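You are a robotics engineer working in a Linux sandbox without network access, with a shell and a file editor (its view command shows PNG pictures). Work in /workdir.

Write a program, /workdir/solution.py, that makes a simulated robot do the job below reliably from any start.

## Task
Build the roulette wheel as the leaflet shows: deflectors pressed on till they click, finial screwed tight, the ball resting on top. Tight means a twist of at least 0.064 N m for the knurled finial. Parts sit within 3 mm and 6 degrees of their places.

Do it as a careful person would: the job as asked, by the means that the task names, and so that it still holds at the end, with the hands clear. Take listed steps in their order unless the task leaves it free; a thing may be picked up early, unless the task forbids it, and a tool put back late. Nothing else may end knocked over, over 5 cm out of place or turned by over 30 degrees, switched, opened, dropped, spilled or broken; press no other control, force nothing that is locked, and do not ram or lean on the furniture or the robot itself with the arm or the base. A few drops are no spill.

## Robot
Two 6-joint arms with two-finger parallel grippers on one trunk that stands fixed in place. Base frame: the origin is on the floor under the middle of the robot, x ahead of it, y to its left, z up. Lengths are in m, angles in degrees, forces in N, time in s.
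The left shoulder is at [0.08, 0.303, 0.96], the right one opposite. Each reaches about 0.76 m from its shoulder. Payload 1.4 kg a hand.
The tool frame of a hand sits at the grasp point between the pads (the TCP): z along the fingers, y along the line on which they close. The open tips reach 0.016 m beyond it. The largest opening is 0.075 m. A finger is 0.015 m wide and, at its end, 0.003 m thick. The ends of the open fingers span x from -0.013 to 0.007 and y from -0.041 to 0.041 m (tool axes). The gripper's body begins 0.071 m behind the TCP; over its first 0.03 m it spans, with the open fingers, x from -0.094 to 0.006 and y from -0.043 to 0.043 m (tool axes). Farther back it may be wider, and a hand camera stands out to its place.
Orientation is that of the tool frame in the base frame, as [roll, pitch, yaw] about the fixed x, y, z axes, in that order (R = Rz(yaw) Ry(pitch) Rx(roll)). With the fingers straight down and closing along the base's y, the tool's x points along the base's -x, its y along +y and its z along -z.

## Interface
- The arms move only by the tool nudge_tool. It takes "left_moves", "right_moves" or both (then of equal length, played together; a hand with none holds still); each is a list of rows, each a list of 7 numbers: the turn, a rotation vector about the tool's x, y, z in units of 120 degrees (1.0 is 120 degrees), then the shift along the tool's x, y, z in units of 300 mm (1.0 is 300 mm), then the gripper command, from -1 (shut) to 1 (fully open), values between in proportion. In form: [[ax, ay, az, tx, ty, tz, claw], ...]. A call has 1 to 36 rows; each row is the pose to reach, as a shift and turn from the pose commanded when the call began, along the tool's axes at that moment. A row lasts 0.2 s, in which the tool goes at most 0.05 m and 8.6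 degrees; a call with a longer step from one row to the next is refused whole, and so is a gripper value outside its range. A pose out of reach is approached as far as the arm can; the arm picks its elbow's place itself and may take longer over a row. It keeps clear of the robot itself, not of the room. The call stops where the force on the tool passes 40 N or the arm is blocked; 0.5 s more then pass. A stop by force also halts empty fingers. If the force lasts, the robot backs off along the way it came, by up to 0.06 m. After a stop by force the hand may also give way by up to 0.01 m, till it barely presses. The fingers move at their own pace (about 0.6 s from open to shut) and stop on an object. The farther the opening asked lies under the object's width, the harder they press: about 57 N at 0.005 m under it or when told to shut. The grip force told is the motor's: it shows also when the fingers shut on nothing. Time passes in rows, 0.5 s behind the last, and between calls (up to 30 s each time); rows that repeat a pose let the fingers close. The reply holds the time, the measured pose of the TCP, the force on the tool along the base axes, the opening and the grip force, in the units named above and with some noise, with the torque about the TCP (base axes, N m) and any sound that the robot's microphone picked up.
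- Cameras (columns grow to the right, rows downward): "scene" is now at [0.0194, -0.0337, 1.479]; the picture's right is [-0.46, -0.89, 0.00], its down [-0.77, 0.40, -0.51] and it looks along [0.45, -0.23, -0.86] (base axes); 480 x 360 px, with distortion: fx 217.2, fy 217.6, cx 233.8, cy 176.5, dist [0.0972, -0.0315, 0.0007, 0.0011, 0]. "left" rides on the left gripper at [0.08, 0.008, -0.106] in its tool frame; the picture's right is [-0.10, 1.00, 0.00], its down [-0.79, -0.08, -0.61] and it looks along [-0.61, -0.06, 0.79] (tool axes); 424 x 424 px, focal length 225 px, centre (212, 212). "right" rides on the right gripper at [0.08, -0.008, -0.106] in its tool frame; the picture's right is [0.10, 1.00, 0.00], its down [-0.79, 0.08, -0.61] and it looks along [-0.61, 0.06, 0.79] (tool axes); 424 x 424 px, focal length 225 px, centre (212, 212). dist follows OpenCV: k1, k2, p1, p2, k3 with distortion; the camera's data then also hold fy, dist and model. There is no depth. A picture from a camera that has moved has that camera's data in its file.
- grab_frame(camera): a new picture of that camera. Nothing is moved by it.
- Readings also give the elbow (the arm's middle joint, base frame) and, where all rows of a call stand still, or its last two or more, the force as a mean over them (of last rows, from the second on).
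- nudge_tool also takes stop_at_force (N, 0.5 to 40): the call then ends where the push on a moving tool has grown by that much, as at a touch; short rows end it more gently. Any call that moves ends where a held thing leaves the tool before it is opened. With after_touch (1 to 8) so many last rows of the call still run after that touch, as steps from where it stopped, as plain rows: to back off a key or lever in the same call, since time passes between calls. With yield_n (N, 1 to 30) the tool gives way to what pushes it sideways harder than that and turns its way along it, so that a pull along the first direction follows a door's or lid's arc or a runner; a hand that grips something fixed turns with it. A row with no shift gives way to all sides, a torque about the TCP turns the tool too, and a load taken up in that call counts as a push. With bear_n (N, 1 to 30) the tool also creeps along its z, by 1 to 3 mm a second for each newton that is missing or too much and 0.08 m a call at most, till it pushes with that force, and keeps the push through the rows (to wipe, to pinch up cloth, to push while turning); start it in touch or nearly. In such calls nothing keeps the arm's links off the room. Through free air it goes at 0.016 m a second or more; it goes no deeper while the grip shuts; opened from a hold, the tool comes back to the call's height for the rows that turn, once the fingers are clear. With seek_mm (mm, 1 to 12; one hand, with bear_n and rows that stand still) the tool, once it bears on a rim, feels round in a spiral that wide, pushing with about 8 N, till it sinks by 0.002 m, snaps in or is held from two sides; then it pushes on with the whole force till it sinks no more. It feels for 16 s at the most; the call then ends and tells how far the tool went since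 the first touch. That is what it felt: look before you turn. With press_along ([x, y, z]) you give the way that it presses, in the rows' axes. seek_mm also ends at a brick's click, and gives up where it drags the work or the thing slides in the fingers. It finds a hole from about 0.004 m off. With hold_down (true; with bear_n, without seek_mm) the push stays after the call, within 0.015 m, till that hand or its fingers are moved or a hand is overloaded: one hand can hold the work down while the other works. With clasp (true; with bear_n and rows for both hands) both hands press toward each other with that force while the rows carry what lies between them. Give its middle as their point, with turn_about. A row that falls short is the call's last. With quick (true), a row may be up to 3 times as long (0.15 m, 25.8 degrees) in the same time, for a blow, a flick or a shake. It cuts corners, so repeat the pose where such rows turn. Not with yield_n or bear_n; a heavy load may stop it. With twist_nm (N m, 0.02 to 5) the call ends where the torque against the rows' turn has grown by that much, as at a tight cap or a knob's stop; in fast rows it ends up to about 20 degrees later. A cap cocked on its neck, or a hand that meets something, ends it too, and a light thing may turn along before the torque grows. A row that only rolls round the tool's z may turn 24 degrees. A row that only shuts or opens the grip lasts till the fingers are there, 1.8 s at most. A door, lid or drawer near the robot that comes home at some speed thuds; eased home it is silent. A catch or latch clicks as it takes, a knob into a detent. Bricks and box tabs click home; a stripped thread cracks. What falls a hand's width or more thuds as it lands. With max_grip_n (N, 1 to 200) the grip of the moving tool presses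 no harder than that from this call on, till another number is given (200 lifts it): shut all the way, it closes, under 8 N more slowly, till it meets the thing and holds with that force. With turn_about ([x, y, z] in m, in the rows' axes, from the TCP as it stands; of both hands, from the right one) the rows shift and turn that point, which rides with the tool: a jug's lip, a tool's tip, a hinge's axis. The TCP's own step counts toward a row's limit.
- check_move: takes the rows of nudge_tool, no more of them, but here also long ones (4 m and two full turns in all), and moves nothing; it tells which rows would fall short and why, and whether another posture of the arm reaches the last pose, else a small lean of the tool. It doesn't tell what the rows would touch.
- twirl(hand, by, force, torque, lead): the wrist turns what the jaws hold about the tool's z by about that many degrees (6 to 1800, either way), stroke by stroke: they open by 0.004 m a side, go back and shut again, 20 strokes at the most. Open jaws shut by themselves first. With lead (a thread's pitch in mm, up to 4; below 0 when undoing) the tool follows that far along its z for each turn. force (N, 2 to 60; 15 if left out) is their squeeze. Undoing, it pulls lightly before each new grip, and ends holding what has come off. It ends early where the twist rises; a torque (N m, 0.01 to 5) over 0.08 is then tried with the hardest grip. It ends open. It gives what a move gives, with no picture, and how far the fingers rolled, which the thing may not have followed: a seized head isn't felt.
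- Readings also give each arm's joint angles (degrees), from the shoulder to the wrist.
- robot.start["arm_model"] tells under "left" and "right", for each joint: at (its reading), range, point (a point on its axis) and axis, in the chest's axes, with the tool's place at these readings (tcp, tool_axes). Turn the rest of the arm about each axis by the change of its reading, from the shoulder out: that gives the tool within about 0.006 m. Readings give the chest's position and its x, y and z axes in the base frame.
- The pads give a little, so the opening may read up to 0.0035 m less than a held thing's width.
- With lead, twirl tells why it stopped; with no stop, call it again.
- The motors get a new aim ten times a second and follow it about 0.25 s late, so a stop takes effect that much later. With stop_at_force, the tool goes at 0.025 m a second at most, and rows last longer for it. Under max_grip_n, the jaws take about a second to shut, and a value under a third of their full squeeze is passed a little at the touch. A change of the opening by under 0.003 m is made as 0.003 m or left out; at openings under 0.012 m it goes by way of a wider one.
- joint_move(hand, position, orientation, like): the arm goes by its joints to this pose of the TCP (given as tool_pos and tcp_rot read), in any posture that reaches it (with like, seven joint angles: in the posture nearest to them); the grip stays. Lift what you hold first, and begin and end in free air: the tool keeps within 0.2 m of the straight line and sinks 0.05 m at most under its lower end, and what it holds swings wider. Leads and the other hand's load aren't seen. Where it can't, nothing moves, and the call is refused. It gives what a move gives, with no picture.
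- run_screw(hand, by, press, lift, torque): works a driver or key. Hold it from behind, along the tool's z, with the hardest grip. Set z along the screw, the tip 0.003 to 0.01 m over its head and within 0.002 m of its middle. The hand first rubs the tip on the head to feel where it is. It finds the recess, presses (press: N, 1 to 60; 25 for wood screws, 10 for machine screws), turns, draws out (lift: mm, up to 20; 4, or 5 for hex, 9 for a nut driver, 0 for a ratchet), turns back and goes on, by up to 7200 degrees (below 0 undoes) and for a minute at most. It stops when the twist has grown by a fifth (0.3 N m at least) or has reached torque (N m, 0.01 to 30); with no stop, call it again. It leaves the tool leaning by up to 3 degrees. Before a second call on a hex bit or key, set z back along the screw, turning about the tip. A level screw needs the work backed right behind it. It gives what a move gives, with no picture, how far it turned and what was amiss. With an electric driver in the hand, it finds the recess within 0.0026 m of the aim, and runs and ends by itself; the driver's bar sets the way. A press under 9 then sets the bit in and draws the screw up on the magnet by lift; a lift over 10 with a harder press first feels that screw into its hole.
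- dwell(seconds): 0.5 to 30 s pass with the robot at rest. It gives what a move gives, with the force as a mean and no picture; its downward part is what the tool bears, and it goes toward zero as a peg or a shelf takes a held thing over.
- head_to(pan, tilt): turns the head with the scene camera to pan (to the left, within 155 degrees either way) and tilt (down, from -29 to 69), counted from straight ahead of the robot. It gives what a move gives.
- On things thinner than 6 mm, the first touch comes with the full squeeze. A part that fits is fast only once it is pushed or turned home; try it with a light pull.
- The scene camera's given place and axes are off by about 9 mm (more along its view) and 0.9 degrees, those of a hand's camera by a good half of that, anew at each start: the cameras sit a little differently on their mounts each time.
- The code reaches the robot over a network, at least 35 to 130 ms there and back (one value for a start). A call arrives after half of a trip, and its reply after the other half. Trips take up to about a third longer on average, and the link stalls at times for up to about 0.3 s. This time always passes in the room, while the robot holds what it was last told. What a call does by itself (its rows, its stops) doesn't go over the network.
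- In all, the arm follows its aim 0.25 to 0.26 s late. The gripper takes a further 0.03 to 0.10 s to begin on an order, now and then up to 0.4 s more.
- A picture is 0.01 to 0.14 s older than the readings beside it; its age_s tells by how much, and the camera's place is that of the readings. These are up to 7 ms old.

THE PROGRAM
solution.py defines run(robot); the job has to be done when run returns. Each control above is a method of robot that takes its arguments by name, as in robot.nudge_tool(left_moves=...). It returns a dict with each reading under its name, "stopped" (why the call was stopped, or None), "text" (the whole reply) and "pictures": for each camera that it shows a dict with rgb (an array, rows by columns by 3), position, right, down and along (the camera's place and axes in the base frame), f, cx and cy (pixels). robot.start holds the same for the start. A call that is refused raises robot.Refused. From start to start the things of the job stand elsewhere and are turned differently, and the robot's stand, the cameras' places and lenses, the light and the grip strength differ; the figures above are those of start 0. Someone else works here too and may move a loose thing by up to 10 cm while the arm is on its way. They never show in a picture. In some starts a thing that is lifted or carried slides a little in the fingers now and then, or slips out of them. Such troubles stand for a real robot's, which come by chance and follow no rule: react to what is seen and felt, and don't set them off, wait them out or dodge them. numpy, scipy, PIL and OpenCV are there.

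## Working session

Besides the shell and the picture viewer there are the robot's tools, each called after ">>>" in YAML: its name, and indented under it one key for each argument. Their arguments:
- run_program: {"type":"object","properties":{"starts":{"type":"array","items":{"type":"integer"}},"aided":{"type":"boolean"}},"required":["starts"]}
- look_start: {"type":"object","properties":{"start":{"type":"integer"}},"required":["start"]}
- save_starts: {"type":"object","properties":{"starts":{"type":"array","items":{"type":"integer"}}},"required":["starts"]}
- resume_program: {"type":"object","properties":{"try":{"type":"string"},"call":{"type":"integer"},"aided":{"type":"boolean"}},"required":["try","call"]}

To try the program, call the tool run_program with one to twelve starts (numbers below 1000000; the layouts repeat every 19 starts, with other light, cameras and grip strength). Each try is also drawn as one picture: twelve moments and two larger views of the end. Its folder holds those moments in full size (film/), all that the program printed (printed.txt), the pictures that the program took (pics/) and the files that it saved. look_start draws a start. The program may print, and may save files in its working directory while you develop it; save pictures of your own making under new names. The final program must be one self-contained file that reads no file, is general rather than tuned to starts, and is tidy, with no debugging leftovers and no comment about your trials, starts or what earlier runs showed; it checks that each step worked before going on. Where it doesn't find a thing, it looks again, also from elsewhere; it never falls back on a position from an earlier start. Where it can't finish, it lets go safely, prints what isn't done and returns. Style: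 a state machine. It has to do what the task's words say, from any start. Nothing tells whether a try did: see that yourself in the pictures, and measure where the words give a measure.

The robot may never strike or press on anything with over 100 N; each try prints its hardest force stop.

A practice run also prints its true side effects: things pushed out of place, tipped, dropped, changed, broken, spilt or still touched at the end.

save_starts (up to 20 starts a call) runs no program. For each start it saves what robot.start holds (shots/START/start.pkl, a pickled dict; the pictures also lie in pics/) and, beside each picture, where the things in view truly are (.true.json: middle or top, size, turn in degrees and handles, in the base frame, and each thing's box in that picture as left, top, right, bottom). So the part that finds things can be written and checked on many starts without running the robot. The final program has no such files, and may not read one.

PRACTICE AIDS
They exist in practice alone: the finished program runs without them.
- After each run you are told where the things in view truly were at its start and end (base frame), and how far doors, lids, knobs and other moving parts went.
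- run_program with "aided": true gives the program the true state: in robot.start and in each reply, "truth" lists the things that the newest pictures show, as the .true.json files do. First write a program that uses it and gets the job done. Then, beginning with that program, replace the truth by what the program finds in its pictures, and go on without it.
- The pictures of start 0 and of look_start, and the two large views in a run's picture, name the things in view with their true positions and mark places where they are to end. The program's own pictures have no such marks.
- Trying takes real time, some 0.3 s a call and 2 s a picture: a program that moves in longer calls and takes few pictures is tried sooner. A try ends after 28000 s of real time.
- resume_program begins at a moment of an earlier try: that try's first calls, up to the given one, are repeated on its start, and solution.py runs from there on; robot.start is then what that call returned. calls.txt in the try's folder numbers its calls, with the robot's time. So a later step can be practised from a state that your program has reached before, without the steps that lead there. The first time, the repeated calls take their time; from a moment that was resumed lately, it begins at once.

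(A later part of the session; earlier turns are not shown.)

```bash
cd /workdir && cat src/a_math.py src/a_trace.py src/b_shapes.py src/c_models.py
```

```text
"""Builds the roulette wheel of the leaflet.

Lengths are in metres and angles in radians.  A pose is a 4 x 4 matrix; "true" poses are those in
the table's frame, as the cameras measure them, "read" poses those that the motors report.
"""
import math
from dataclasses import dataclass
from enum import Enum

import cv2
import numpy as np
from scipy.spatial import ConvexHull
from scipy.spatial.transform import Rotation

MM = 1e-3
DEG = math.pi / 180
TABLE = 0.735
PLATE_CORNER = np.array([0.16, 0.44, 0.85])    # of the plate on which the arms stand
UP = np.array([0.0, 0.0, 1.0])


# ------------------------------------------------------------------------------------ geometry

def norm(v):
    return np.linalg.norm(v, axis=-1)


def unit(v):
    return v / (norm(v)[..., None] + 1e-12)


def dot(a, b):
    return (a * b).sum(-1)


def wrap(angle, period=2 * math.pi):
    return (angle + period / 2) % period - period / 2


def heading(v):
    return np.arctan2(v[..., 1], v[..., 0])


def level(angle):
    """The horizontal unit vector with this heading."""
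    return np.stack([np.cos(angle), np.sin(angle), np.zeros_like(angle, float)], -1)


def rot(vector):
    vector = np.array(vector, float)
    return Rotation.from_rotvec(vector.reshape(-1, 3)).as_matrix().reshape(*vector.shape, 3)


def rotvec(R):
    return Rotation.from_matrix(R.reshape(-1, 3, 3).copy()).as_rotvec().reshape(R.shape[:-1])


def pose(p=(0, 0, 0), R=np.eye(3)):
    p = np.asarray(p, float)
    T = np.zeros(np.broadcast_shapes(p.shape[:-1], R.shape[:-2]) + (4, 4))
    T[..., :3, :3], T[..., :3, 3], T[..., 3, 3] = R, p, 1
    return T


def pos(T):
    return T[..., :3, 3]


def axes(T):
    return T[..., :3, :3]


def inv(T):
    R = np.swapaxes(axes(T), -1, -2)
    return pose(-(R @ T[..., :3, 3:])[..., 0], R)


def apply(T, points):
    return points @ np.swapaxes(axes(T), -1, -2) + T[..., None, :3, 3]


def moved(T, step):
    """T shifted by step[:3] and turned about its own origin by step[3:], in the outer axes."""
    step = np.asarray(step, float)
    return pose(pos(T) + step[..., :3], rot(step[..., 3:]) @ axes(T))


def gap(A, B):
    """The step that takes pose B to pose A."""
    return np.concatenate([pos(A) - pos(B), rotvec(axes(A) @ np.swapaxes(axes(B), -1, -2))], -1)


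def raised(T, height):
    return pose(pos(T) + np.multiply.outer(height, UP), axes(T))


def upright(p, yaw=0.0):
    return pose(p, rot(np.multiply.outer(yaw, UP)))


def tilt_of(T):
    return math.acos(np.clip(T[2, 2], -1, 1))


def hand_axes(yaw, pitch):
    """Fingers down, then tipped by pitch towards the heading yaw; the camera is on the other side."""
    yaw, pitch = np.broadcast_arrays(np.asarray(yaw, float), np.asarray(pitch, float))
    y = level(yaw + math.pi / 2)
    z = np.sin(pitch)[..., None] * level(yaw) - np.cos(pitch)[..., None] * UP
    return np.stack([np.cross(y, z), y, z], -1)


def grid(*ranges):
    return np.stack(np.meshgrid(*ranges, indexing='ij'), -1).reshape(-1, len(ranges))


def steps(reach, step):
    count = round(reach / step)
    return np.arange(-count, count + 1) * step


def spread(shift, turn):
    return np.repeat([shift, turn], 3).astype(float)


# ---------------------------------------------------------------------------------- kinematics

class Chain:
    """One arm's six joints: swing, shoulder, elbow, wrist pitch, wrist yaw and roll."""
    SHOULDER, UPPER, FORE, ELBOW_BEND, WRIST = 0.02, 0.264, 0.2523, 13.77 * DEG, 0.0741
    TOOL, CAMERA = np.array([0.044, 0.0, 0.1663]), np.array([0.1, 0.0, -0.125])
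    PALM = grid([-0.094, 0.006], [-0.046, 0.046], [-0.06])
    LOW = np.array([-140, -88, 17, -88, -88, -118]) * DEG
    HIGH = np.array([140, 118, 175, 88, 88, 118]) * DEG
    MASSES = np.array([1.4, 1.0, 0.8, 0.9])

    def __init__(self, base):
        self.base = np.asarray(base, float)

    def frames(self, q):
        """The tool's pose, a point on each joint's axis, and the axes."""
        out, side = level(q[..., 0]), level(q[..., 0] + math.pi / 2)

        def along(angle):
            return np.sin(angle)[..., None] * out + np.cos(angle)[..., None] * UP

        shoulder = self.base + self.SHOULDER * out
        elbow = shoulder + self.UPPER * along(q[..., 1])
        wrist = elbow + self.FORE * along(q[..., 1] + q[..., 2] - self.ELBOW_BEND)
        link = along(q[..., 1:4].sum(-1))
        centre = wrist + self.WRIST * link
        hinge = np.cross(link, side)
        z = np.cos(q[..., 4:5]) * link + np.sin(q[..., 4:5]) * side
        x = -np.cos(q[..., 5:]) * hinge - np.sin(q[..., 5:]) * np.cross(z, hinge)
        R = np.stack([x, np.cross(z, x), z], -1)
        points = np.stack([self.base + 0 * out, shoulder, elbow, wrist, centre, centre], -2)
        joints = np.stack([UP + 0 * out, side, side, side, hinge, z], -2)
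        return pose(centre + R @ self.TOOL, R), points, joints

    def forward(self, q):
        return self.frames(q)[0]

    def jacobian(self, q):
        T, points, joints = self.frames(q)
        return np.hstack([np.cross(joints, pos(T) - points), joints]).T

    def weight_torques(self, q):
        T, points, joints = self.frames(q)
        p = np.moveaxis(points, -2, 0)
        centres = [(p[1] + p[2]) / 2, (p[2] + p[3]) / 2, p[4], (2 * p[4] + pos(T)) / 3]
        torques = np.zeros(q.shape)
        for centre, mass, last in zip(centres, self.MASSES, (2, 3, 4, 6)):
            torques[..., :last] -= 9.81 * mass * dot(np.cross(centre[..., None, :] - points, UP), joints)[..., :last]
        return torques

    def inverse(self, T):
        """Joint angles with the elbow up; out of reach, the elbow's angle leaves its range."""
        x, z = T[..., :3, 0], T[..., :3, 2]
        centre = pos(T) - axes(T) @ self.TOOL - self.base
        swing = heading(centre)
        out, side = level(swing), level(swing + math.pi / 2)
        lean = np.arctan2(dot(z, out), z[..., 2]) % (2 * math.pi)
        r = dot(centre, out) - self.SHOULDER - self.WRIST * np.sin(lean)
        h = centre[..., 2] - self.WRIST * np.cos(lean)
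        cosine = (r * r + h * h - self.UPPER ** 2 - self.FORE ** 2) / (2 * self.UPPER * self.FORE)
        bend = np.arccos(np.clip(cosine, -1, 1))
        shoulder = np.arctan2(r, h) - np.arctan2(self.FORE * np.sin(bend),
                                                 self.UPPER + self.FORE * np.cos(bend))
        elbow = bend + self.ELBOW_BEND - np.maximum(cosine - 1, 0)
        hinge = unit(np.cross(z, side))
        roll = np.arctan2(-dot(x, np.cross(z, hinge)), -dot(x, hinge))
        yaw = np.arcsin(np.clip(dot(z, side), -1, 1))
        return np.stack([swing, shoulder, elbow, lean - shoulder - elbow, yaw, roll], -1)

    def slack(self, q):
        """How far the joints are from the ends of their ranges, or from taking the hand to the robot's body.

        The camera also keeps out of the space right above the plate, from where it would see nothing else.
        """
        points = apply(self.forward(q), np.vstack([self.CAMERA, self.PALM]))
        beyond = np.stack([points[..., 0], abs(points[..., 1]), points[..., 2]], -1) - PLATE_CORNER
        room = np.min([norm(points[..., 0, :] - self.base) - 0.125, beyond[..., 1:, :].max(-1).min(-1) - 0.018,
                       (beyond[..., 0, :] - 0.08 * UP).max(-1) - 0.03], 0)
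        return np.minimum(np.minimum(q - self.LOW, self.HIGH - q).min(-1), room / 0.2)

    @staticmethod
    def strain(q):
        """A cost for a nearly straight elbow, at which the joints' friction reads as a great force."""
        return (np.maximum(52 * DEG - q[..., 2], 0) / (16 * DEG)) ** 2


def trace(*items):
    print(*[f'{x:.2f}' if isinstance(x, float) else x for x in items])


# -------------------------------------------------------------------------------------- shapes
# A solid tells its signed distance from points, and the edges that it shows to an eye, as rows of
# point, tangent and side: 1 or -1 where it is known which side of the edge is brighter, else 0.

NO_EDGES = np.zeros((0, 7))


def line_edge(a, b, spacing, side=0):
    count = max(1, round(norm(b - a) / spacing))
    points = a + np.outer((np.arange(count) + 0.5) / count, b - a)
    return np.column_stack([points, np.tile(unit(b - a), (count, 1)), np.full(count, side)])


def ring_edge(radius, height, spacing, side=0):
    count = int(np.clip(2 * math.pi * radius / spacing, 10, 100))
    angle = np.arange(count) * 2 * math.pi / count
    return np.column_stack([radius * level(angle) + height * UP, level(angle + math.pi / 2),
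                            np.full(count, side)])


def carry_edges(T, edges):
    return np.column_stack([apply(T, edges[:, :3]), edges[:, 3:6] @ axes(T).T, edges[:, 6]])


class Lathe:
    """A solid of revolution, from its outline: radius and height in mm, anticlockwise.

    A third number marks a corner that shows as an edge, and gives its side (1: brighter inside).
    """
    CELL, MARGIN = 0.1 * MM, 30

    def __init__(self, *outline, sides=True):
        self.sides = sides
        self.corners = np.array([c[:2] for c in outline], float) * MM
        self.creases = [(c[0] * MM, c[1] * MM, c[2]) for c in outline if len(c) > 2]
        cells = np.round(self.corners / self.CELL).astype(np.int32) + self.MARGIN
        cells[self.corners[:, 0] == 0, 0] = 0
        solid = np.zeros(cells.max(0)[::-1] + self.MARGIN, np.uint8)
        cv2.fillPoly(solid, [cells], 1)
        self.map = self.CELL * (cv2.distanceTransform(1 - solid, cv2.DIST_L2, 5)
                                - cv2.distanceTransform(solid, cv2.DIST_L2, 5))
        self.points = np.vstack([ring_edge(r, z, 4 * MM)[:, :3] for r, z in self.corners])

    def distance(self, p):
        column = np.hypot(p[..., 0], p[..., 1]) / self.CELL + self.MARGIN
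        row = p[..., 2] / self.CELL + self.MARGIN
        i, j = np.clip(row, 0, len(self.map) - 1), np.minimum(column, self.map.shape[1] - 1)
        near = self.map[(i + 0.5).astype(int), (j + 0.5).astype(int)]
        beyond = np.hypot(row - i, column - j) * self.CELL
        return np.where(beyond > 0, np.hypot(near, beyond), near)

    def edges(self, eye, spacing):
        found = [NO_EDGES] + [ring_edge(r, z, spacing, side) for r, z, side in self.creases]
        for (r0, z0), (r1, z1) in zip(self.corners, np.roll(self.corners, -1, 0)):
            if self.sides and z1 - z0 > 2 * MM:
                cosine = (r0 + (r1 - r0) / (z1 - z0) * (eye[2] - z0)) / max(norm(eye[:2]), 1e-6)
                for sign in (1, -1) if abs(cosine) < 1 else ():
                    out = level(heading(eye) + sign * math.acos(cosine))
                    found.append(line_edge(r0 * out + z0 * UP, r1 * out + z1 * UP, spacing))
        return np.vstack(found)


class Block:
    """The convex hull of some corners, given in mm."""

    def __init__(self, corners, spacing=4 * MM):
        hull = ConvexHull(np.array(corners, float) * MM)
        self.corners = hull.points
        self.planes = np.unique(hull.equations.round(6), axis=0)
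        self.creases = [hull.points[np.delete(hull.simplices[face], k)]
                        for face, others in enumerate(hull.neighbors) for k, other in enumerate(others)
                        if other > face and hull.equations[face, :3] @ hull.equations[other, :3] < 0.97]
        self.points = np.vstack([self.corners, self.edges(None, spacing)[:, :3]])

    def distance(self, p):
        return (p @ self.planes[:, :3].T + self.planes[:, 3]).max(-1)

    def edges(self, eye, spacing):
        return np.vstack([line_edge(a, b, spacing) for a, b in self.creases])


class Ball:
    def __init__(self, radius, side=0):
        self.radius, self.side = radius * MM, side
        self.points = self.radius * unit(np.array([p for p in np.ndindex(3, 3, 3) if p != (1, 1, 1)]) - 1.0)

    def distance(self, p):
        return norm(p) - self.radius

    def edges(self, eye, spacing):
        height = self.radius ** 2 / max(norm(eye), 1.1 * self.radius)
        ring = ring_edge(math.sqrt(self.radius ** 2 - height ** 2), height, spacing, self.side)
        return carry_edges(pose(R=swing_onto(UP, eye)), ring)


class Wire:
    """Straight edges alone, for things whose volume does not matter."""

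    def __init__(self, lines):
        self.lines = np.array(lines, float)
        self.points = self.lines.reshape(-1, 3)

    def distance(self, p):
        return np.ones(p.shape[:-1])

    def edges(self, eye, spacing):
        return np.vstack([line_edge(a, b, spacing) for a, b in self.lines])


def swing_onto(a, b):
    """The least rotation that turns direction a into direction b."""
    axis = np.cross(a, b)
    return rot(unit(axis) * np.arctan2(norm(axis), dot(a, b))[..., None])


class Shape:
    """A union of solids, each given alone or with its pose."""

    def __init__(self, *solids):
        self.solids = [s if isinstance(s, tuple) else (s, np.eye(4)) for s in solids]
        self.points = np.vstack([apply(T, solid.points) for solid, T in self.solids])
        self.centre = (self.points.min(0) + self.points.max(0)) / 2
        self.reach = norm(self.points - self.centre).max()

    def distance(self, p):
        return np.min([solid.distance((p - pos(T)) @ axes(T)) for solid, T in self.solids], 0)

    def hides(self, points, eye):
        """Which of the points this shape hides from the eye."""
        ray = unit(eye - points)
        nearest = dot(self.centre - points, ray)
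        half = np.sqrt(np.maximum(self.reach ** 2 - dot(self.centre - points, self.centre - points)
                                  + nearest ** 2, 0))
        enter, leave = np.maximum(nearest - half, 0), np.minimum(nearest + half, norm(eye - points))
        hidden = leave > enter
        along = enter[hidden, None] + np.outer((leave - enter)[hidden], np.linspace(0.08, 1, 40) ** 1.7)
        inside = self.distance(points[hidden, None] + along[..., None] * ray[hidden, None]) < -0.3 * MM
        hidden[hidden] = inside.any(1)
        return hidden

    def edges(self, eye, spacing):
        edges = np.vstack([carry_edges(T, solid.edges((eye - pos(T)) @ axes(T), spacing))
                           for solid, T in self.solids])
        return edges[~self.hides(edges[:, :3], eye)]


def box(xs, ys, zs):
    return [(x, y, z) for x in xs for y in ys for z in zs]


def at_mm(x, y, z, turn=(0, 0, 0)):
    return pose(np.array([x, y, z]) * MM, rot(turn))


# ----------------------------------------------------------------- the kit, the leaflet, the hand

QUARTERS = np.arange(4) * math.pi / 2
PEG_RADIUS, PEG_BASE, SHOULDER, SPINDLE_TOP = 104 * MM, 50.4 * MM, 113 * MM, 124 * MM

DISH = Lathe((0, 0), (120, 0), (136, 15), (139, 40), (139, 60), (132, 65), (124.2, 62, 1),
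             (122, 53), (87.5, 43.8, -1), (87.5, 8), (0, 8), sides=False)
SPINDLE = Lathe((0, 8), (5, 8), (5, 112), (3, 114), (3, 124), (0, 124), sides=False)
PEGS = [(Lathe((0, -1), (5.55, -1), (5.55, 0, 0), (0, 0)), pose(PEG_RADIUS * level(a) + PEG_BASE * UP))
        for a in QUARTERS]
BOWL = Shape(DISH, SPINDLE, *PEGS)
BARE_BOWL, PEGS_ALONE = Shape(DISH), Shape(*PEGS)
LEAFLET = Shape(Block(box((-210, 210), (-96.5, 96.5), (0,)) + box((-210, 210), (56.5,), (265,)), 0.02))
PLATE = Shape(Block(grid([-1, 1], [-1, 1], [0.97, 1]) * PLATE_CORNER / MM, 0.02))

SPACER = Shape(Lathe((5.1, 0), (11.1, 0, 0), (11.2, 11.8, 0), (5.1, 11.4, -1)))
BEARING = Shape(Lathe((5, 0), (15.2, 0), (15.2, 10, 0), (11.9, 10, 0), (7.4, 10, 0), (4.9, 9.4, 0)))
WHEEL = Shape(Lathe((5, 0), (85, 0, 0), (85, 10, 0), (48.5, 10, 0), (12.2, 10), (12.2, 34, 0), (5, 34, 0)))
CONE = Shape(Lathe((12.3, 0), (49, 0), (49, 2, 0), (18.3, 16, 0), (17.3, 28, 0), (12.3, 28, 0)))
TURRET = Shape(Lathe((5.2, 0), (18, 0, 0), (18, 2, 0), (10.7, 7.4, 0), (10.7, 21), (14.2, 23.5), (14.2, 25, 0),
                     (5.2, 25, 0)))
CROSS = Shape(
    Lathe((5.4, 0), (11, 0, 0), (11, 11, 0), (5.4, 11, 0)),
    *[(Lathe((0, 10), (2.5, 10), (2.5, 37), (0, 37)), pose(5.5 * MM * UP, swing_onto(UP, level(a))))
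      for a in QUARTERS + math.pi / 4],
    *[(Ball(5), pose(40 * MM * level(a) + 5.5 * MM * UP)) for a in QUARTERS + math.pi / 4])
COLLAR = Shape(Lathe((5.3, 0), (9.9, 0, 0), (10, 6.9, 0), (5.3, 6.7, 0)))
FINIAL = Shape(Lathe((3, 0, 0), (8.8, 0, 0), (13.05, 2.4, 0), (13.05, 18.3, 0), (9, 24, 0), (5.6, 24, 0), (0, 18),
                     (0, 14), (3, 14)))
BALL = Shape((Ball(8.1, 1), at_mm(0, 0, 8)))
STAND = Shape(Lathe((0, 0), (16, 0), (16, 4, 0), (7.3, 4, 0), (7.3, 12, 0), (0, 9)))


def diamond(length, flank, width, height):
    return box((-length, length), (0,), (height,)) + box((-flank, flank), (-width, width), (height,))


DEFLECTOR = Shape(Block(diamond(12.7, 4.1, 6.2, 0) + diamond(12.7, 4.1, 6.2, 7) + diamond(9.3, 2.9, 4.4, 10.3)))

# The hand, in the tool's frame; a finger's y counts from its pad.
FULL_OPENING, TIP = 0.075, 0.016
FINGER = Block([(6.4, 0, 16), (6.4, 3, 16), (-7.2, 0, 16), (-7.2, 3, 16), (6, 7.5, -11), (6, 23, -48),
                (9.4, 22, -56), (6, 0, -56), (-62, 0, -48), (-62, 20, -52)])
FINGER_LINES = np.array([[(5.8, 3.2, 13.4), (5.8, 6.8, -6.8)], [(5.8, 8.7, -13.8), (5.85, 21.25, -44.0)],
                         [(6.6, 22.45, -49.1), (9.0, 21.3, -54.2)], [(3.0, -0.4, 14.25), (-4.5, -0.2, 14.4)],
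                         [(-9.6, -0.05, 11.75), (-40.3, 1.5, -23.4)]]) * MM
PALM_LINE = np.array([(4.4, -19, -75), (4.6, 34, -75)]) * MM
PALM = Block(box((-94, 6), (-46, 46), (-58, -101)), 8 * MM)
MOTOR = Block(box((-74, -14), (-30, 30), (-101, -200)), 15 * MM)
CAMERA = Block(box((103.5,), (-10, 10), (-124, -136)) + box((92,), (-24, 24), (-110, -140))
               + box((70,), (-28, 28), (-100, -140)), 8 * MM)
CAMERA_BAR = Block(box((-14, 80), (-12, 12), (-110, -122)), 10 * MM)


def sides(points, opening):
    """Points of one finger, for both fingers."""
    return [(points + [0, opening / 2, 0]) * [1, sign, 1] for sign in (1, -1)]


def hand_points(opening):
    return np.vstack(sides(FINGER.points, opening) + [b.points for b in (PALM, MOTOR, CAMERA, CAMERA_BAR)]
                     + [grid(np.arange(-80, 0, 14), np.arange(-35, 36, 14), [-68]) * MM])


@dataclass(eq=False)
class Thing:
    """A shape at a place: on the table, or relative to the arm or thing that carries it."""
    shape: Shape
    place: np.ndarray = None
    carrier: object = None
    name: str = 'bowl'

    @property
    def pose(self):
        return self.carrier.pose @ self.place if self.carrier else self.place

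    @property
    def centre(self):
        return apply(self.pose, self.shape.centre[None])[0]

    def local(self, points):
        T = self.pose
        return (points - pos(T)) @ axes(T)

    def hides(self, points, eye):
        return self.shape.hides(self.local(points), self.local(eye))

    def hand_over(self, carrier):
        T = self.pose
        self.carrier, self.place = carrier, inv(carrier.pose) @ T if carrier else T


def clearance(points, things, enough=0.03):
    """The least distance from the things for each set of points, told up to `enough`."""
    least = np.full(points.shape[:-1], float(enough))
    for thing in things:
        near = norm(points - thing.centre) < thing.shape.reach + enough
        if near.any():
            least[near] = np.minimum(least[near], thing.shape.distance(thing.local(points[near])))
    return least.min(-1)


def orange(image):
    """From 0 to 1: how much a colour is that of light wood."""
    r, g, b = np.moveaxis(image, -1, 0)
    return np.clip(np.minimum((g - b) / 0.15, (r - g) / 0.12) / (r + 25), 0, 1) * np.clip(r / 70, 0, 1)


def brass(image):
    r, g, b = np.moveaxis(image, -1, 0)
    return np.clip(np.minimum(g - b - 0.8 * (r - g), 2 * (r - g) + g - b) / (r + 15) / 0.22 - 0.25, 0, 1)


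def red(image):
    r, g, b = np.moveaxis(image, -1, 0)
    return np.clip(np.minimum((r - 2 * g + np.minimum(g, b)) / 0.25, (r - b) / 0.15 - 1.3 * (r + 25)) / (r + 25), 0, 1)


def green(image):
    r, g, b = np.moveaxis(image, -1, 0)
    return np.clip((g - np.maximum(r, b)) / (g + 25) / 0.15 - 0.3, 0, 1)


def white(image):
    return np.log(image.min(-1) + 10) / 1.2


def jagged(image):
    """Bare metal has no colour of its own, but it shows corners and glints."""
    light = cv2.GaussianBlur(np.log(image.mean(-1) + 30), (0, 0), 0.8)
    corners = np.sqrt(np.maximum(cv2.cornerMinEigenVal(light, 5), 0))
    glint = cv2.dilate(light, np.ones((9, 9))) - cv2.medianBlur(np.uint8(40 * light), 41) / 40
    return np.clip((corners - 2 * np.median(corners)) / 0.04, 0, 1) * np.clip(glint / 0.12 - 0.4, 0, 1)


@dataclass(eq=False)
class Kind:
    """A kind of part: how it looks, how it is held and where it goes.  Lengths are given in mm."""
    name: str
    shape: Shape
    paint: object          # its colour,
    ring: tuple            # and the radius and height of a circle on it that shows this colour
    least: float           # the score from which a fit counts
    width: float           # between the fingers
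    lows: tuple            # how far above its base the fingertips may be
    seat: float            # the height of its base in the bowl
    gate: float = 124      # the top of what it goes over
    copies: int = 36       # in how many turns it looks alike
    yaws: tuple = (0,)     # the ways to grip it within one such turn, in degrees
    leans: tuple = ()      # how else than flat it may lie, in degrees
    floors: tuple = (0,)   # how high above the table it may rest

    def __post_init__(self):
        self.ring, self.width, self.lows, self.seat, self.gate, self.floors = (
            np.multiply(length, MM) for length in (self.ring, self.width, self.lows, self.seat, self.gate, self.floors))
        self.period = 2 * math.pi / self.copies
        self.radius, self.height = norm(self.shape.points[:, :2]).max(), self.shape.points[:, 2].max()
        pitches = [*range(-35, 63, 4)] + [-90, -70, -50, 75, 90, 105, 120] * (90 in self.leans)
        self.yaw, self.pitch, low = (grid(self.yaws, pitches, self.lows) * [DEG, DEG, 1]).T
        self.sideways = abs(self.pitch - 13 * DEG) > 50 * DEG    # only for a part that lies on its side
        R, edge = hand_axes(self.yaw, self.pitch), 3 * MM * np.clip(self.pitch / (20 * DEG), -1, 1) * ~self.sideways
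        rise = np.where(self.sideways, self.height / 2, low + (6.8 * MM - abs(edge)) * abs(np.sin(self.pitch)))
        tips = np.outer(rise, UP) - edge[:, None] * R[..., 0] + 6 * MM * self.sideways[:, None] * R[..., 2]
        self.pinch = low - self.lows[0]
        self.drop = max(0.0, 0.046 - self.seat - self.lows[0])    # any deeper, the spindle would meet the palm
        self.turns = upright((0, 0, 0), np.arange(self.copies) * self.period)
        self.grasps = self.turns[:, None] @ pose(tips - TIP * R[..., 2], R)

    def rests(self, place, flat):
        """The poses in which it may lie at a place on the table: flat, or else leaning."""
        yaws = np.arange(0, self.period - DEG, 12 * DEG) if self.copies > 1 else [0]
        leaning = np.multiply(self.leans, DEG), np.arange(12) * 30 * DEG
        lean, yaw, floor = grid(*(([0], yaws) if flat else leaning), self.floors).T
        R = rot(np.outer(yaw, UP)) @ rot(np.outer(lean, [0, 1, 0]))
        T = pose(place - R @ self.shape.centre, R)
        return raised(T, TABLE + floor - apply(T, self.shape.points)[..., 2].min(-1))


# The plainest come first: what is found is masked in the search for the rest.
KINDS = {kind.name: kind for kind in (
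    Kind('wheel', WHEEL, red, (62, 10), 0.38, 24.4, (16, 27), 30, copies=1, yaws=tuple(range(0, 360, 10))),
    Kind('cone', CONE, orange, (30, 10), 0.65, 35, (18,), 40, gate=64, leans=(9,)),
    Kind('turret', TURRET, brass, (9, 13), 0.4, 28, (14,), 68, leans=(9, 24, 90)),
    Kind('finial', FINIAL, brass, (7, 12), 0.4, 26.2, (5,), 113, leans=(24, 90)),
    Kind('bearing', BEARING, red, (10, 10), 0.55, 30, (2.5,), 20),
    Kind('collar', COLLAR, red, (7.5, 7), 0.65, 20, (2,), 104),
    Kind('ball', BALL, white, (3, 16), 1.15, 16, (4.5,), 134.8, gate=134.8, floors=(10, 0)),
    Kind('spacer', SPACER, white, (8, 12), 0.8, 22, (2.5,), 8, leans=(90,)),
    Kind('cross', CROSS, jagged, (9, 10), 0.3, 22.2, (2.5,), 93, copies=4),
    Kind('deflector', DEFLECTOR, jagged, (5, 7), 0.24, 12.4, (2,), 50.2, gate=56.2, copies=2, yaws=(0, 36, -36)))}


class Part(Thing):
    def __init__(self, kind):
        super().__init__(kind.shape)
        self.kind, self.name = kind, kind.name
        self.grasp = self.gripped = None
        self.inspected, self.tried = False, []    # looked at closely where it lies; the closing lines tried there

    @property
    def askew(self):
        return tilt_of(self.pose) > 4 * DEG and self.name != 'ball'
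```

```bash
cd /workdir && cat src/d_vision.py
```

```text
# -------------------------------------------------------------------------------------- vision

def sample(image, pixels):
    """Bilinear values of an image at an array of (column, row) positions."""
    flat = pixels.reshape(-1, 2).astype(np.float32)
    padded = np.vstack([flat, np.zeros((-len(flat) % 1024 + 1024, 2), np.float32)]).reshape(-1, 1024, 2)
    values = cv2.remap(image, padded, None, cv2.INTER_LINEAR, borderMode=cv2.BORDER_REPLICATE)
    return values.reshape(padded.size // 2, -1)[:len(flat)].reshape(*pixels.shape[:-1], values.size // len(padded) // 1024)


class View:
    """A picture with the pose of its pinhole camera."""

    def __init__(self, rgb, camera, focal, centre):
        self.image = rgb.astype(np.float32)
        self.camera, self.focal, self.centre = camera, focal, np.asarray(centre, float)
        self.open = np.zeros(rgb.shape[:2], np.uint8)
        self.open[3:-3, 3:-3] = 1
        self.fields = {}
        self.grain = 1.5 * np.median(np.abs(cv2.Laplacian(self.image, cv2.CV_32F))) / 4.5

    @property
    def eye(self):
        return pos(self.camera)

    def project(self, points):
        local = (points - self.eye) @ axes(self.camera)
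        return local[..., :2] / np.maximum(local[..., 2:], 1e-3) * self.focal + self.centre

    def land(self, pixels, height):
        """Where the rays of these pixels meet a level plane."""
        flat = (np.asarray(pixels, float) - self.centre) / self.focal
        rays = np.concatenate([flat, np.ones_like(flat[..., :1])], -1) @ axes(self.camera).T
        return self.eye + rays * (height - self.eye[2]) / np.minimum(rays[..., 2:], -1e-3)

    def cover(self, points, margin=2):
        """Leaves out the part of the picture that the convex hull of these points takes up."""
        hull = cv2.convexHull(np.int32(np.clip(self.project(points), -9999, 9999).round()))
        cv2.fillConvexPoly(self.open, hull, 0)
        cv2.polylines(self.open, [hull], True, 0, 2 * margin + 1)

    def cover_shape(self, shape, T, margin=3):
        for solid, place in shape.solids:
            points = apply(T @ place, solid.points)
            points = points[(points - self.eye) @ self.camera[:3, 2] > 0.02]
            if len(points):
                self.cover(points, margin)
        self.fields = {}

    def shows(self, pixels):
        return sample(self.open, pixels)[..., 0] > 0

    def in_sight(self, points, others):
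        seen = self.shows(self.project(points))
        for other in others:
            seen[seen] = ~other.hides(points[seen], self.eye)
        return seen

    def takes_in(self, places, within=0.46):
        """Which places of the table it sees from near and steeply enough to tell small things."""
        near = norm(places - self.eye) < min(within, 2 * (self.eye[2] - TABLE))
        return near & (abs(self.project(places) - self.centre).max(-1) < self.centre.max())

    def field(self, blur):
        """The direction of the edge at each pixel, as its doubled angle, whatever the contrast."""
        if blur not in self.fields:
            gx, gy = (cv2.Sobel(self.image, cv2.CV_32F, *d, scale=0.125) for d in ((1, 0), (0, 1)))
            xx, yy, xy = dot(gx, gx), dot(gy, gy), dot(gx, gy)
            energy = cv2.GaussianBlur(xx + yy, (0, 0), 1.5) + 2 + 4 * self.grain ** 2
            angles = np.dstack([xx - yy, 2 * xy]) * (self.open / energy)[..., None]
            self.fields[blur] = cv2.GaussianBlur(angles.astype(np.float32), (0, 0), blur)
        return self.fields[blur]

    def outline(self, shape, T, others=(), every=2.5, whole=False):
        """The edges that the shape shows at this pose, in its own frame, `every` pixels apart."""
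        eye = (self.eye - pos(T)) @ axes(T)
        edges = shape.edges(eye, every * norm(eye - shape.centre) / self.focal)
        return edges if whole else edges[self.in_sight(apply(T, edges[:, :3]), others)]

    def trace(self, edges, T):
        """Pixels and normals of the edges; a normal points to the brighter side, where known."""
        pixels = self.project(apply(T, edges[:, :3]))
        along = unit(self.project(apply(T, edges[:, :3] + 1e-4 * edges[:, 3:6])) - pixels)
        return pixels, along[..., ::-1] * [1, -1] * np.where(edges[:, 6:] < 0, -1, 1)

    def agreement(self, pixels, normals, blur):
        """From -1 to 1: how well the picture's edges run along the given ones."""
        f, (x, y) = sample(self.field(blur), pixels), np.moveaxis(normals, -1, 0)
        return f[..., 0] * (x * x - y * y) + f[..., 1] * 2 * x * y

    def score(self, edges, T, blur=0.7):
        return self.agreement(*self.trace(edges, T), blur).sum(-1) / max(len(edges), 1)

    def score_shifts(self, edges, T, shifts, blur):
        normals = self.trace(edges, T)[1]
        pixels = self.project(apply(T, edges[:, :3]) + shifts[:, None])
        return self.agreement(pixels, normals, blur).sum(-1) / max(len(edges), 1)

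    def edge_offsets(self, pixels, normals, sided, reach):
        """How far along each normal the likeliest edge lies, and its strength."""
        span = np.arange(-reach - 1.5, reach + 1.51, 0.25)
        line = pixels[:, None] + span[:, None] * normals[:, None]
        across = normals[:, None, ::-1] * [1, -1]
        profile = sum(sample(self.image, line + k * across) for k in (-1, 0, 1)) / 3
        change, span = profile[:, 6:] - profile[:, :-6], span[3:-3]
        strength = np.where(sided[:, None] & (change.sum(-1) < 0), 0, norm(change))
        peak = np.zeros(strength.shape, bool)
        peak[:, 2:-2] = (strength[:, 2:-2] >= strength[:, 1:-3]) & (strength[:, 2:-2] > strength[:, 3:-1])
        best = np.argmax(peak * np.sqrt(strength) * np.exp(-0.5 * (span / (0.8 * reach)) ** 2), 1)
        rows, found = np.arange(len(best)), best > 0
        a, b, c = (strength[rows, np.maximum(best, 2) + k] for k in (-2, 0, 2))
        return span[best] + 0.5 * np.clip(0.5 * (a - c) / np.minimum(a - 2 * b + c, -1e-6), -1, 1), b * found

    def equations(self, edges, T, reach):
        """Linear equations for the step that lays the edges on the picture's."""
        pixels, normals = self.trace(edges, T)
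        offsets, strength = self.edge_offsets(pixels, normals, edges[:, 6] != 0, reach)
        points = apply(T, edges[:, :3])
        depth = (points - self.eye) @ self.camera[:3, 2]
        slope = np.column_stack([self.focal * normals, -dot(normals, pixels - self.centre)])
        slope = (slope / depth[:, None]) @ axes(self.camera).T
        weights = strength ** 2 / (strength ** 2 + (4 + 4 * self.grain) ** 2)
        return np.hstack([slope, np.cross(points - pos(T), slope)]), offsets, weights


@dataclass
class Fit:
    pose: np.ndarray
    covariance: np.ndarray
    score: float
    count: int


def fit(sights, start, prior, covariance, reaches, others=(), noise=0.5):
    """Refines a pose on the edges in (view, shape) pairs, from a prior pose and its covariance."""
    T, known = start, np.linalg.inv(covariance)
    total = known
    for reach in reaches:
        outlines = [(view, view.outline(shape, T, others)) for view, shape in sights]
        if sum(len(edges) for _, edges in outlines) < 8:
            return Fit(start, covariance, 0.0, 0)
        J, offsets, weights = map(np.concatenate, zip(*[view.equations(edges, T, reach)
                                                        for view, edges in outlines if len(edges)]))
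        step = np.zeros(6)
        for scale in np.linspace(1, 0.3, 4) * reach:
            w = weights / (1 + ((offsets - J @ step) / scale) ** 2) / noise ** 2
            total = known + (J.T * w) @ J
            step = np.linalg.solve(total, J.T @ (w * offsets) + known @ gap(prior, T))
        T = moved(T, step)
    score = sum(view.score(edges, T) * len(edges) for view, edges in outlines) / len(J)
    return Fit(T, np.linalg.inv(total), float(score), len(J))


def search(view, shape, prior, covariance, others=(), count=1200):
    """The pose that fits best within the prior's spread: draws, keeps the best and draws round them."""
    size = view.focal * shape.reach / norm(view.eye - pos(prior))
    edges = view.outline(shape, prior, others, every=np.clip(size / 15, 2, 9))
    if len(edges) < 8:
        return Fit(prior, covariance, 0.0, 0)
    sizes, directions = np.linalg.eigh(covariance)
    root = (directions * np.sqrt(np.maximum(sizes, 0))).T
    draws = np.random.default_rng(0).normal(size=(count, 6))
    blur = float(np.clip(view.focal * math.sqrt(np.trace(covariance[:2, :2])) / norm(view.eye - pos(prior)) / 5, 1, 3))
    kept = np.zeros((1, 6))
    for scale in (1.6, 0.5, 0.2, 0.08):
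        tried = np.resize(kept, draws.shape) + scale * draws
        scores = view.score(edges, moved(prior, tried @ root), round(max(1, blur * min(2 * scale, 1))))
        kept = tried[np.argsort(0.004 * dot(tried, tried) - scores)[:count // 40]]
    return fit([(view, shape)], moved(prior, kept[0] @ root), prior, covariance, (2.5, 1.5, 1.5), others)


def misreading(eye, thing, distrust=1):
    """The covariance of what a picture gets wrong about a thing, above all a small one's distance."""
    ray = thing.centre - eye
    blur = 0.3 * norm(ray) / 225
    covariance = variances(spread(blur, blur / thing.shape.reach))
    covariance[:3, :3] += np.outer(ray, ray) * (distrust * blur / thing.shape.reach) ** 2
    return covariance


def variances(*sigmas):
    return np.diag(np.hstack(sigmas) ** 2)


def standing(shift, turn):
    """The covariance of a pose that rests flat on the table."""
    return variances([shift, shift, 0.2 * MM, 0.1 * DEG, 0.1 * DEG, turn])


def camera_of(picture):
    R = np.column_stack([picture['right'], picture['down'], picture['along']])
    return pose(picture['position'], Rotation.from_matrix(R).as_matrix())


def head_view(picture):
    f, centre = picture['f'], np.array([picture['cx'], picture['cy']]) - 0.5
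    lens = np.array([[f, 0, centre[0]], [0, picture.get('fy', f), centre[1]], [0, 0, 1]])
    square = np.array([[f, 0, centre[0]], [0, f, centre[1]], [0, 0, 1]])
    rgb = cv2.undistort(picture['rgb'], lens, np.asarray(picture.get('dist', np.zeros(5))), None, square)
    return View(rgb, camera_of(picture), f, centre)


def fit_mount(nominal, views):
    """The camera's pose on the hand, from the fingers' edges in its views."""
    sights = []
    for view in views:
        lines = np.vstack(sides(FINGER_LINES, view.opening) + [PALM_LINE[None]])
        sights.append((View(view.image, np.eye(4), view.focal, view.centre), Shape(Wire(apply(inv(nominal), lines)))))
    shifts = grid(steps(9 * MM, MM), steps(9 * MM, MM), steps(24 * MM, 1.5 * MM))
    scores = sum(view.score_shifts(view.outline(shape, np.eye(4), every=7), np.eye(4), shifts, 1.5)
                 for view, shape in sights[:3])
    found = fit(sights, pose(shifts[scores.argmax()]), np.eye(4), variances(spread(8 * MM, 0.4 * DEG)),
                (3, 2, 1.5, 1.5))
    return nominal @ inv(found.pose), found.score


def spot_bowl(view):
    """The bowl in a picture from afar: a ring of light wood, dark within and without."""
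    places = grid(np.arange(0.1, 1.0, 0.008), np.arange(-1.0, 1.0, 0.008), [TABLE])
    places = places[view.shows(view.project(places))]
    wood = (orange(view.image) * view.open).astype(np.float32)

    def share(radius, height):
        ring = radius * level(np.arange(24) * math.pi / 12) + height * UP
        return sample(wood, view.project(places[:, None] + ring)).mean((1, 2))

    scores = share(0.106, 0.052) - (share(0.06, 0.045) + share(0.155, 0.06)) / 2
    T = pose(places[scores.argmax()])
    found = fit([(view, BOWL)], T, T, variances([0.03, 0.03, 2 * MM], [0.01] * 3), (3, 2, 1.5))
    return pos(found.pose), scores.max()


def spot_leaflet(view, bowl):
    """The leaflet behind the bowl: a bright leaning rectangle that faces it."""
    light = np.log(view.image.min(-1) + 20).astype(np.float32)
    u, v = grid(np.linspace(-1, 1, 9), np.linspace(-1, 1, 7)).T
    rim = np.maximum(abs(u), abs(v)) == 1

    def face(grow):
        up = 0.5 + v[rim] * (0.5 + grow / 0.306)
        return np.column_stack([u[rim] * (0.21 + grow), 0.153 * up - 0.0965, 0.265 * up])

    def contrast(T, width):
        inner, outer = (sample(light, view.project(apply(T, face(g))))[..., 0] for g in (-width, width))
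        return np.clip(inner - outer, -0.3, 0.8).mean(-1)

    yaw, aside, back = grid(heading(bowl) - math.pi / 2 + steps(100, 4) * DEG,
                            steps(0.21, 0.015), np.arange(0.24, 0.44, 0.015)).T
    T = upright(bowl + aside[:, None] * level(yaw) + back[:, None] * level(yaw + math.pi / 2), yaw)
    best = T[contrast(T, 0.016).argmax()]
    for size, width in ((0.005, 0.009), (0.002, 0.005)):
        x, y, yaw = grid(steps(4, 1), steps(4, 1), steps(4, 1)).T * size
        T = moved(best, np.column_stack([x, y, 0 * x, 0 * x, 0 * x, 4 * yaw]))
        scores = contrast(T, width)
        best = T[scores.argmax()]
    return best, scores.max()


def overlap(view, kind, T):
    """How well a kind's colour fills its outline at this pose, and nothing else near it."""
    shape, eye = kind.shape, (view.eye - pos(T)) @ axes(T)
    screen = shape.reach * grid(steps(1.4, 0.1), steps(1.4, 0.1), [-1])
    screen = shape.centre + screen @ swing_onto(UP, eye - shape.centre).T
    screen = screen[view.shows(view.project(apply(T, screen)))]
    inside, paint = shape.hides(screen, eye), kind.paint(sample(view.image, view.project(apply(T, screen))))
    if inside.all() or not inside.any():
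        return 0.0
    painted = paint > (np.median(paint[inside]) + np.median(paint[~inside])) / 2
    return (inside & painted).sum() / (inside | painted).sum()


def judged(view, kind, found):
    """Bare metal is known by its edges alone, so these must fit better where it is than beside it.

    The brass parts have much the same edges, but differ in their outlines.
    """
    if kind.paint is brass and found.count:
        found.score += 2 * (overlap(view, kind, found.pose) - 0.75)
    if kind.paint is jagged and found.count:
        beside = 0.012 * level(np.arange(48) * 7.5 * DEG)
        found.score -= max(view.score_shifts(view.outline(kind.shape, found.pose), found.pose, beside, 0.7).max(), 0)
    return found


def likely_places(view, kind, count):
    """Places on the table that have more of a kind's colour than their surroundings."""
    paint, ring = np.float32(kind.paint(view.image)), level(np.arange(20) * math.pi / 10)
    places = grid(view.eye[0] + steps(0.36, 3 * MM), view.eye[1] + steps(0.36, 3 * MM), [TABLE])
    places = places[view.takes_in(places)]

    def mean(radius):
        pixels = view.project(places[:, None] + radius * ring + kind.ring[1] * UP)
        shown = view.shows(pixels)
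        return (sample(paint, pixels)[..., 0] * shown).sum(1) / np.maximum(shown.sum(1), 1), shown.mean(1)

    (inner, inner_shown), (outer, outer_shown) = mean(kind.ring[0]), mean(kind.radius + 8 * MM)
    contrast = (inner - outer) * (inner_shown > 0.55) * (outer_shown > 0.25)
    for _ in range(count):
        if contrast.max(initial=0) > 0.4:
            place = places[contrast.argmax()]
            contrast[norm(places - place) < np.clip(kind.radius, 0.02, 0.04)] = 0
            yield place


def spot_part(view, kind, place):
    """The best fit of a kind of part near a place, however it rests there."""
    span = np.clip(0.6 * kind.shape.reach, 7 * MM, 15 * MM)
    shifts = grid(steps(span, 1.2 * MM), steps(span, 1.2 * MM), [0])
    every = np.clip(view.focal * kind.shape.reach / norm(view.eye - place) / 8, 2, 9)

    def coarse(T):
        scores = view.score_shifts(view.outline(kind.shape, T, every=every, whole=True), T, shifts, 1.0)
        return scores.max(), pose(pos(T) + shifts[scores.argmax()], axes(T))

    def fine(T, lean):
        found = fit([(view, kind.shape)], T, T, variances([4 * MM, 4 * MM, 3 * MM, lean, lean, 10 * DEG]),
                    (2.5, 1.5, 1.5))
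        found.score *= min(1, found.count / (0.7 * len(view.outline(kind.shape, found.pose, whole=True))))
        return judged(view, kind, found)

    def best(flat):
        starts = sorted(map(coarse, kind.rests(place, flat)), key=lambda start: -start[0])
        return max((fine(T, (1 if flat else 8) * DEG) for _, T in starts[:2]), key=lambda found: found.score)

    flat = best(True)
    leaning = best(False) if kind.leans else flat
    return leaning if leaning.score > flat.score + 0.1 and tilt_of(leaning.pose) > 4 * DEG else flat


def pockets(view, T, paint):
    """Angles round a wheel at this pose, and how much of a colour its pockets show there; NaN where hidden."""
    angles = np.arange(360) * DEG
    pixels = view.project(apply(T, np.multiply.outer([0.056, 0.061, 0.066], level(angles)) + 10 * MM * UP))
    return angles, np.where(view.shows(pixels), paint(sample(view.image, pixels)), np.nan).mean(0)


def green_pocket(view, T):
    """Where the green pocket lies on a wheel at this pose; None if it does not show."""
    angles, share = np.nan_to_num(pockets(view, T, green))
    near = abs(wrap(angles - angles[:, None])) < 8 * DEG
    sums = near @ share
    return heading((share * near[sums.argmax()]) @ level(angles)) if sums.max() > 4 else None


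def wheel_turn(view, T):
    """How far a wheel is turned from this pose.  Without the green pocket, the red ones tell a small turn."""
    turn = green_pocket(view, T) or 0.0
    angles, share = pockets(view, T @ upright((0, 0, 0), turn), red)
    shown = np.isfinite(share)
    if shown.sum() < 40:
        return turn
    return turn + np.angle((share[shown] - share[shown].mean()) @ np.exp(18.5j * angles[shown])) / 18.5
```

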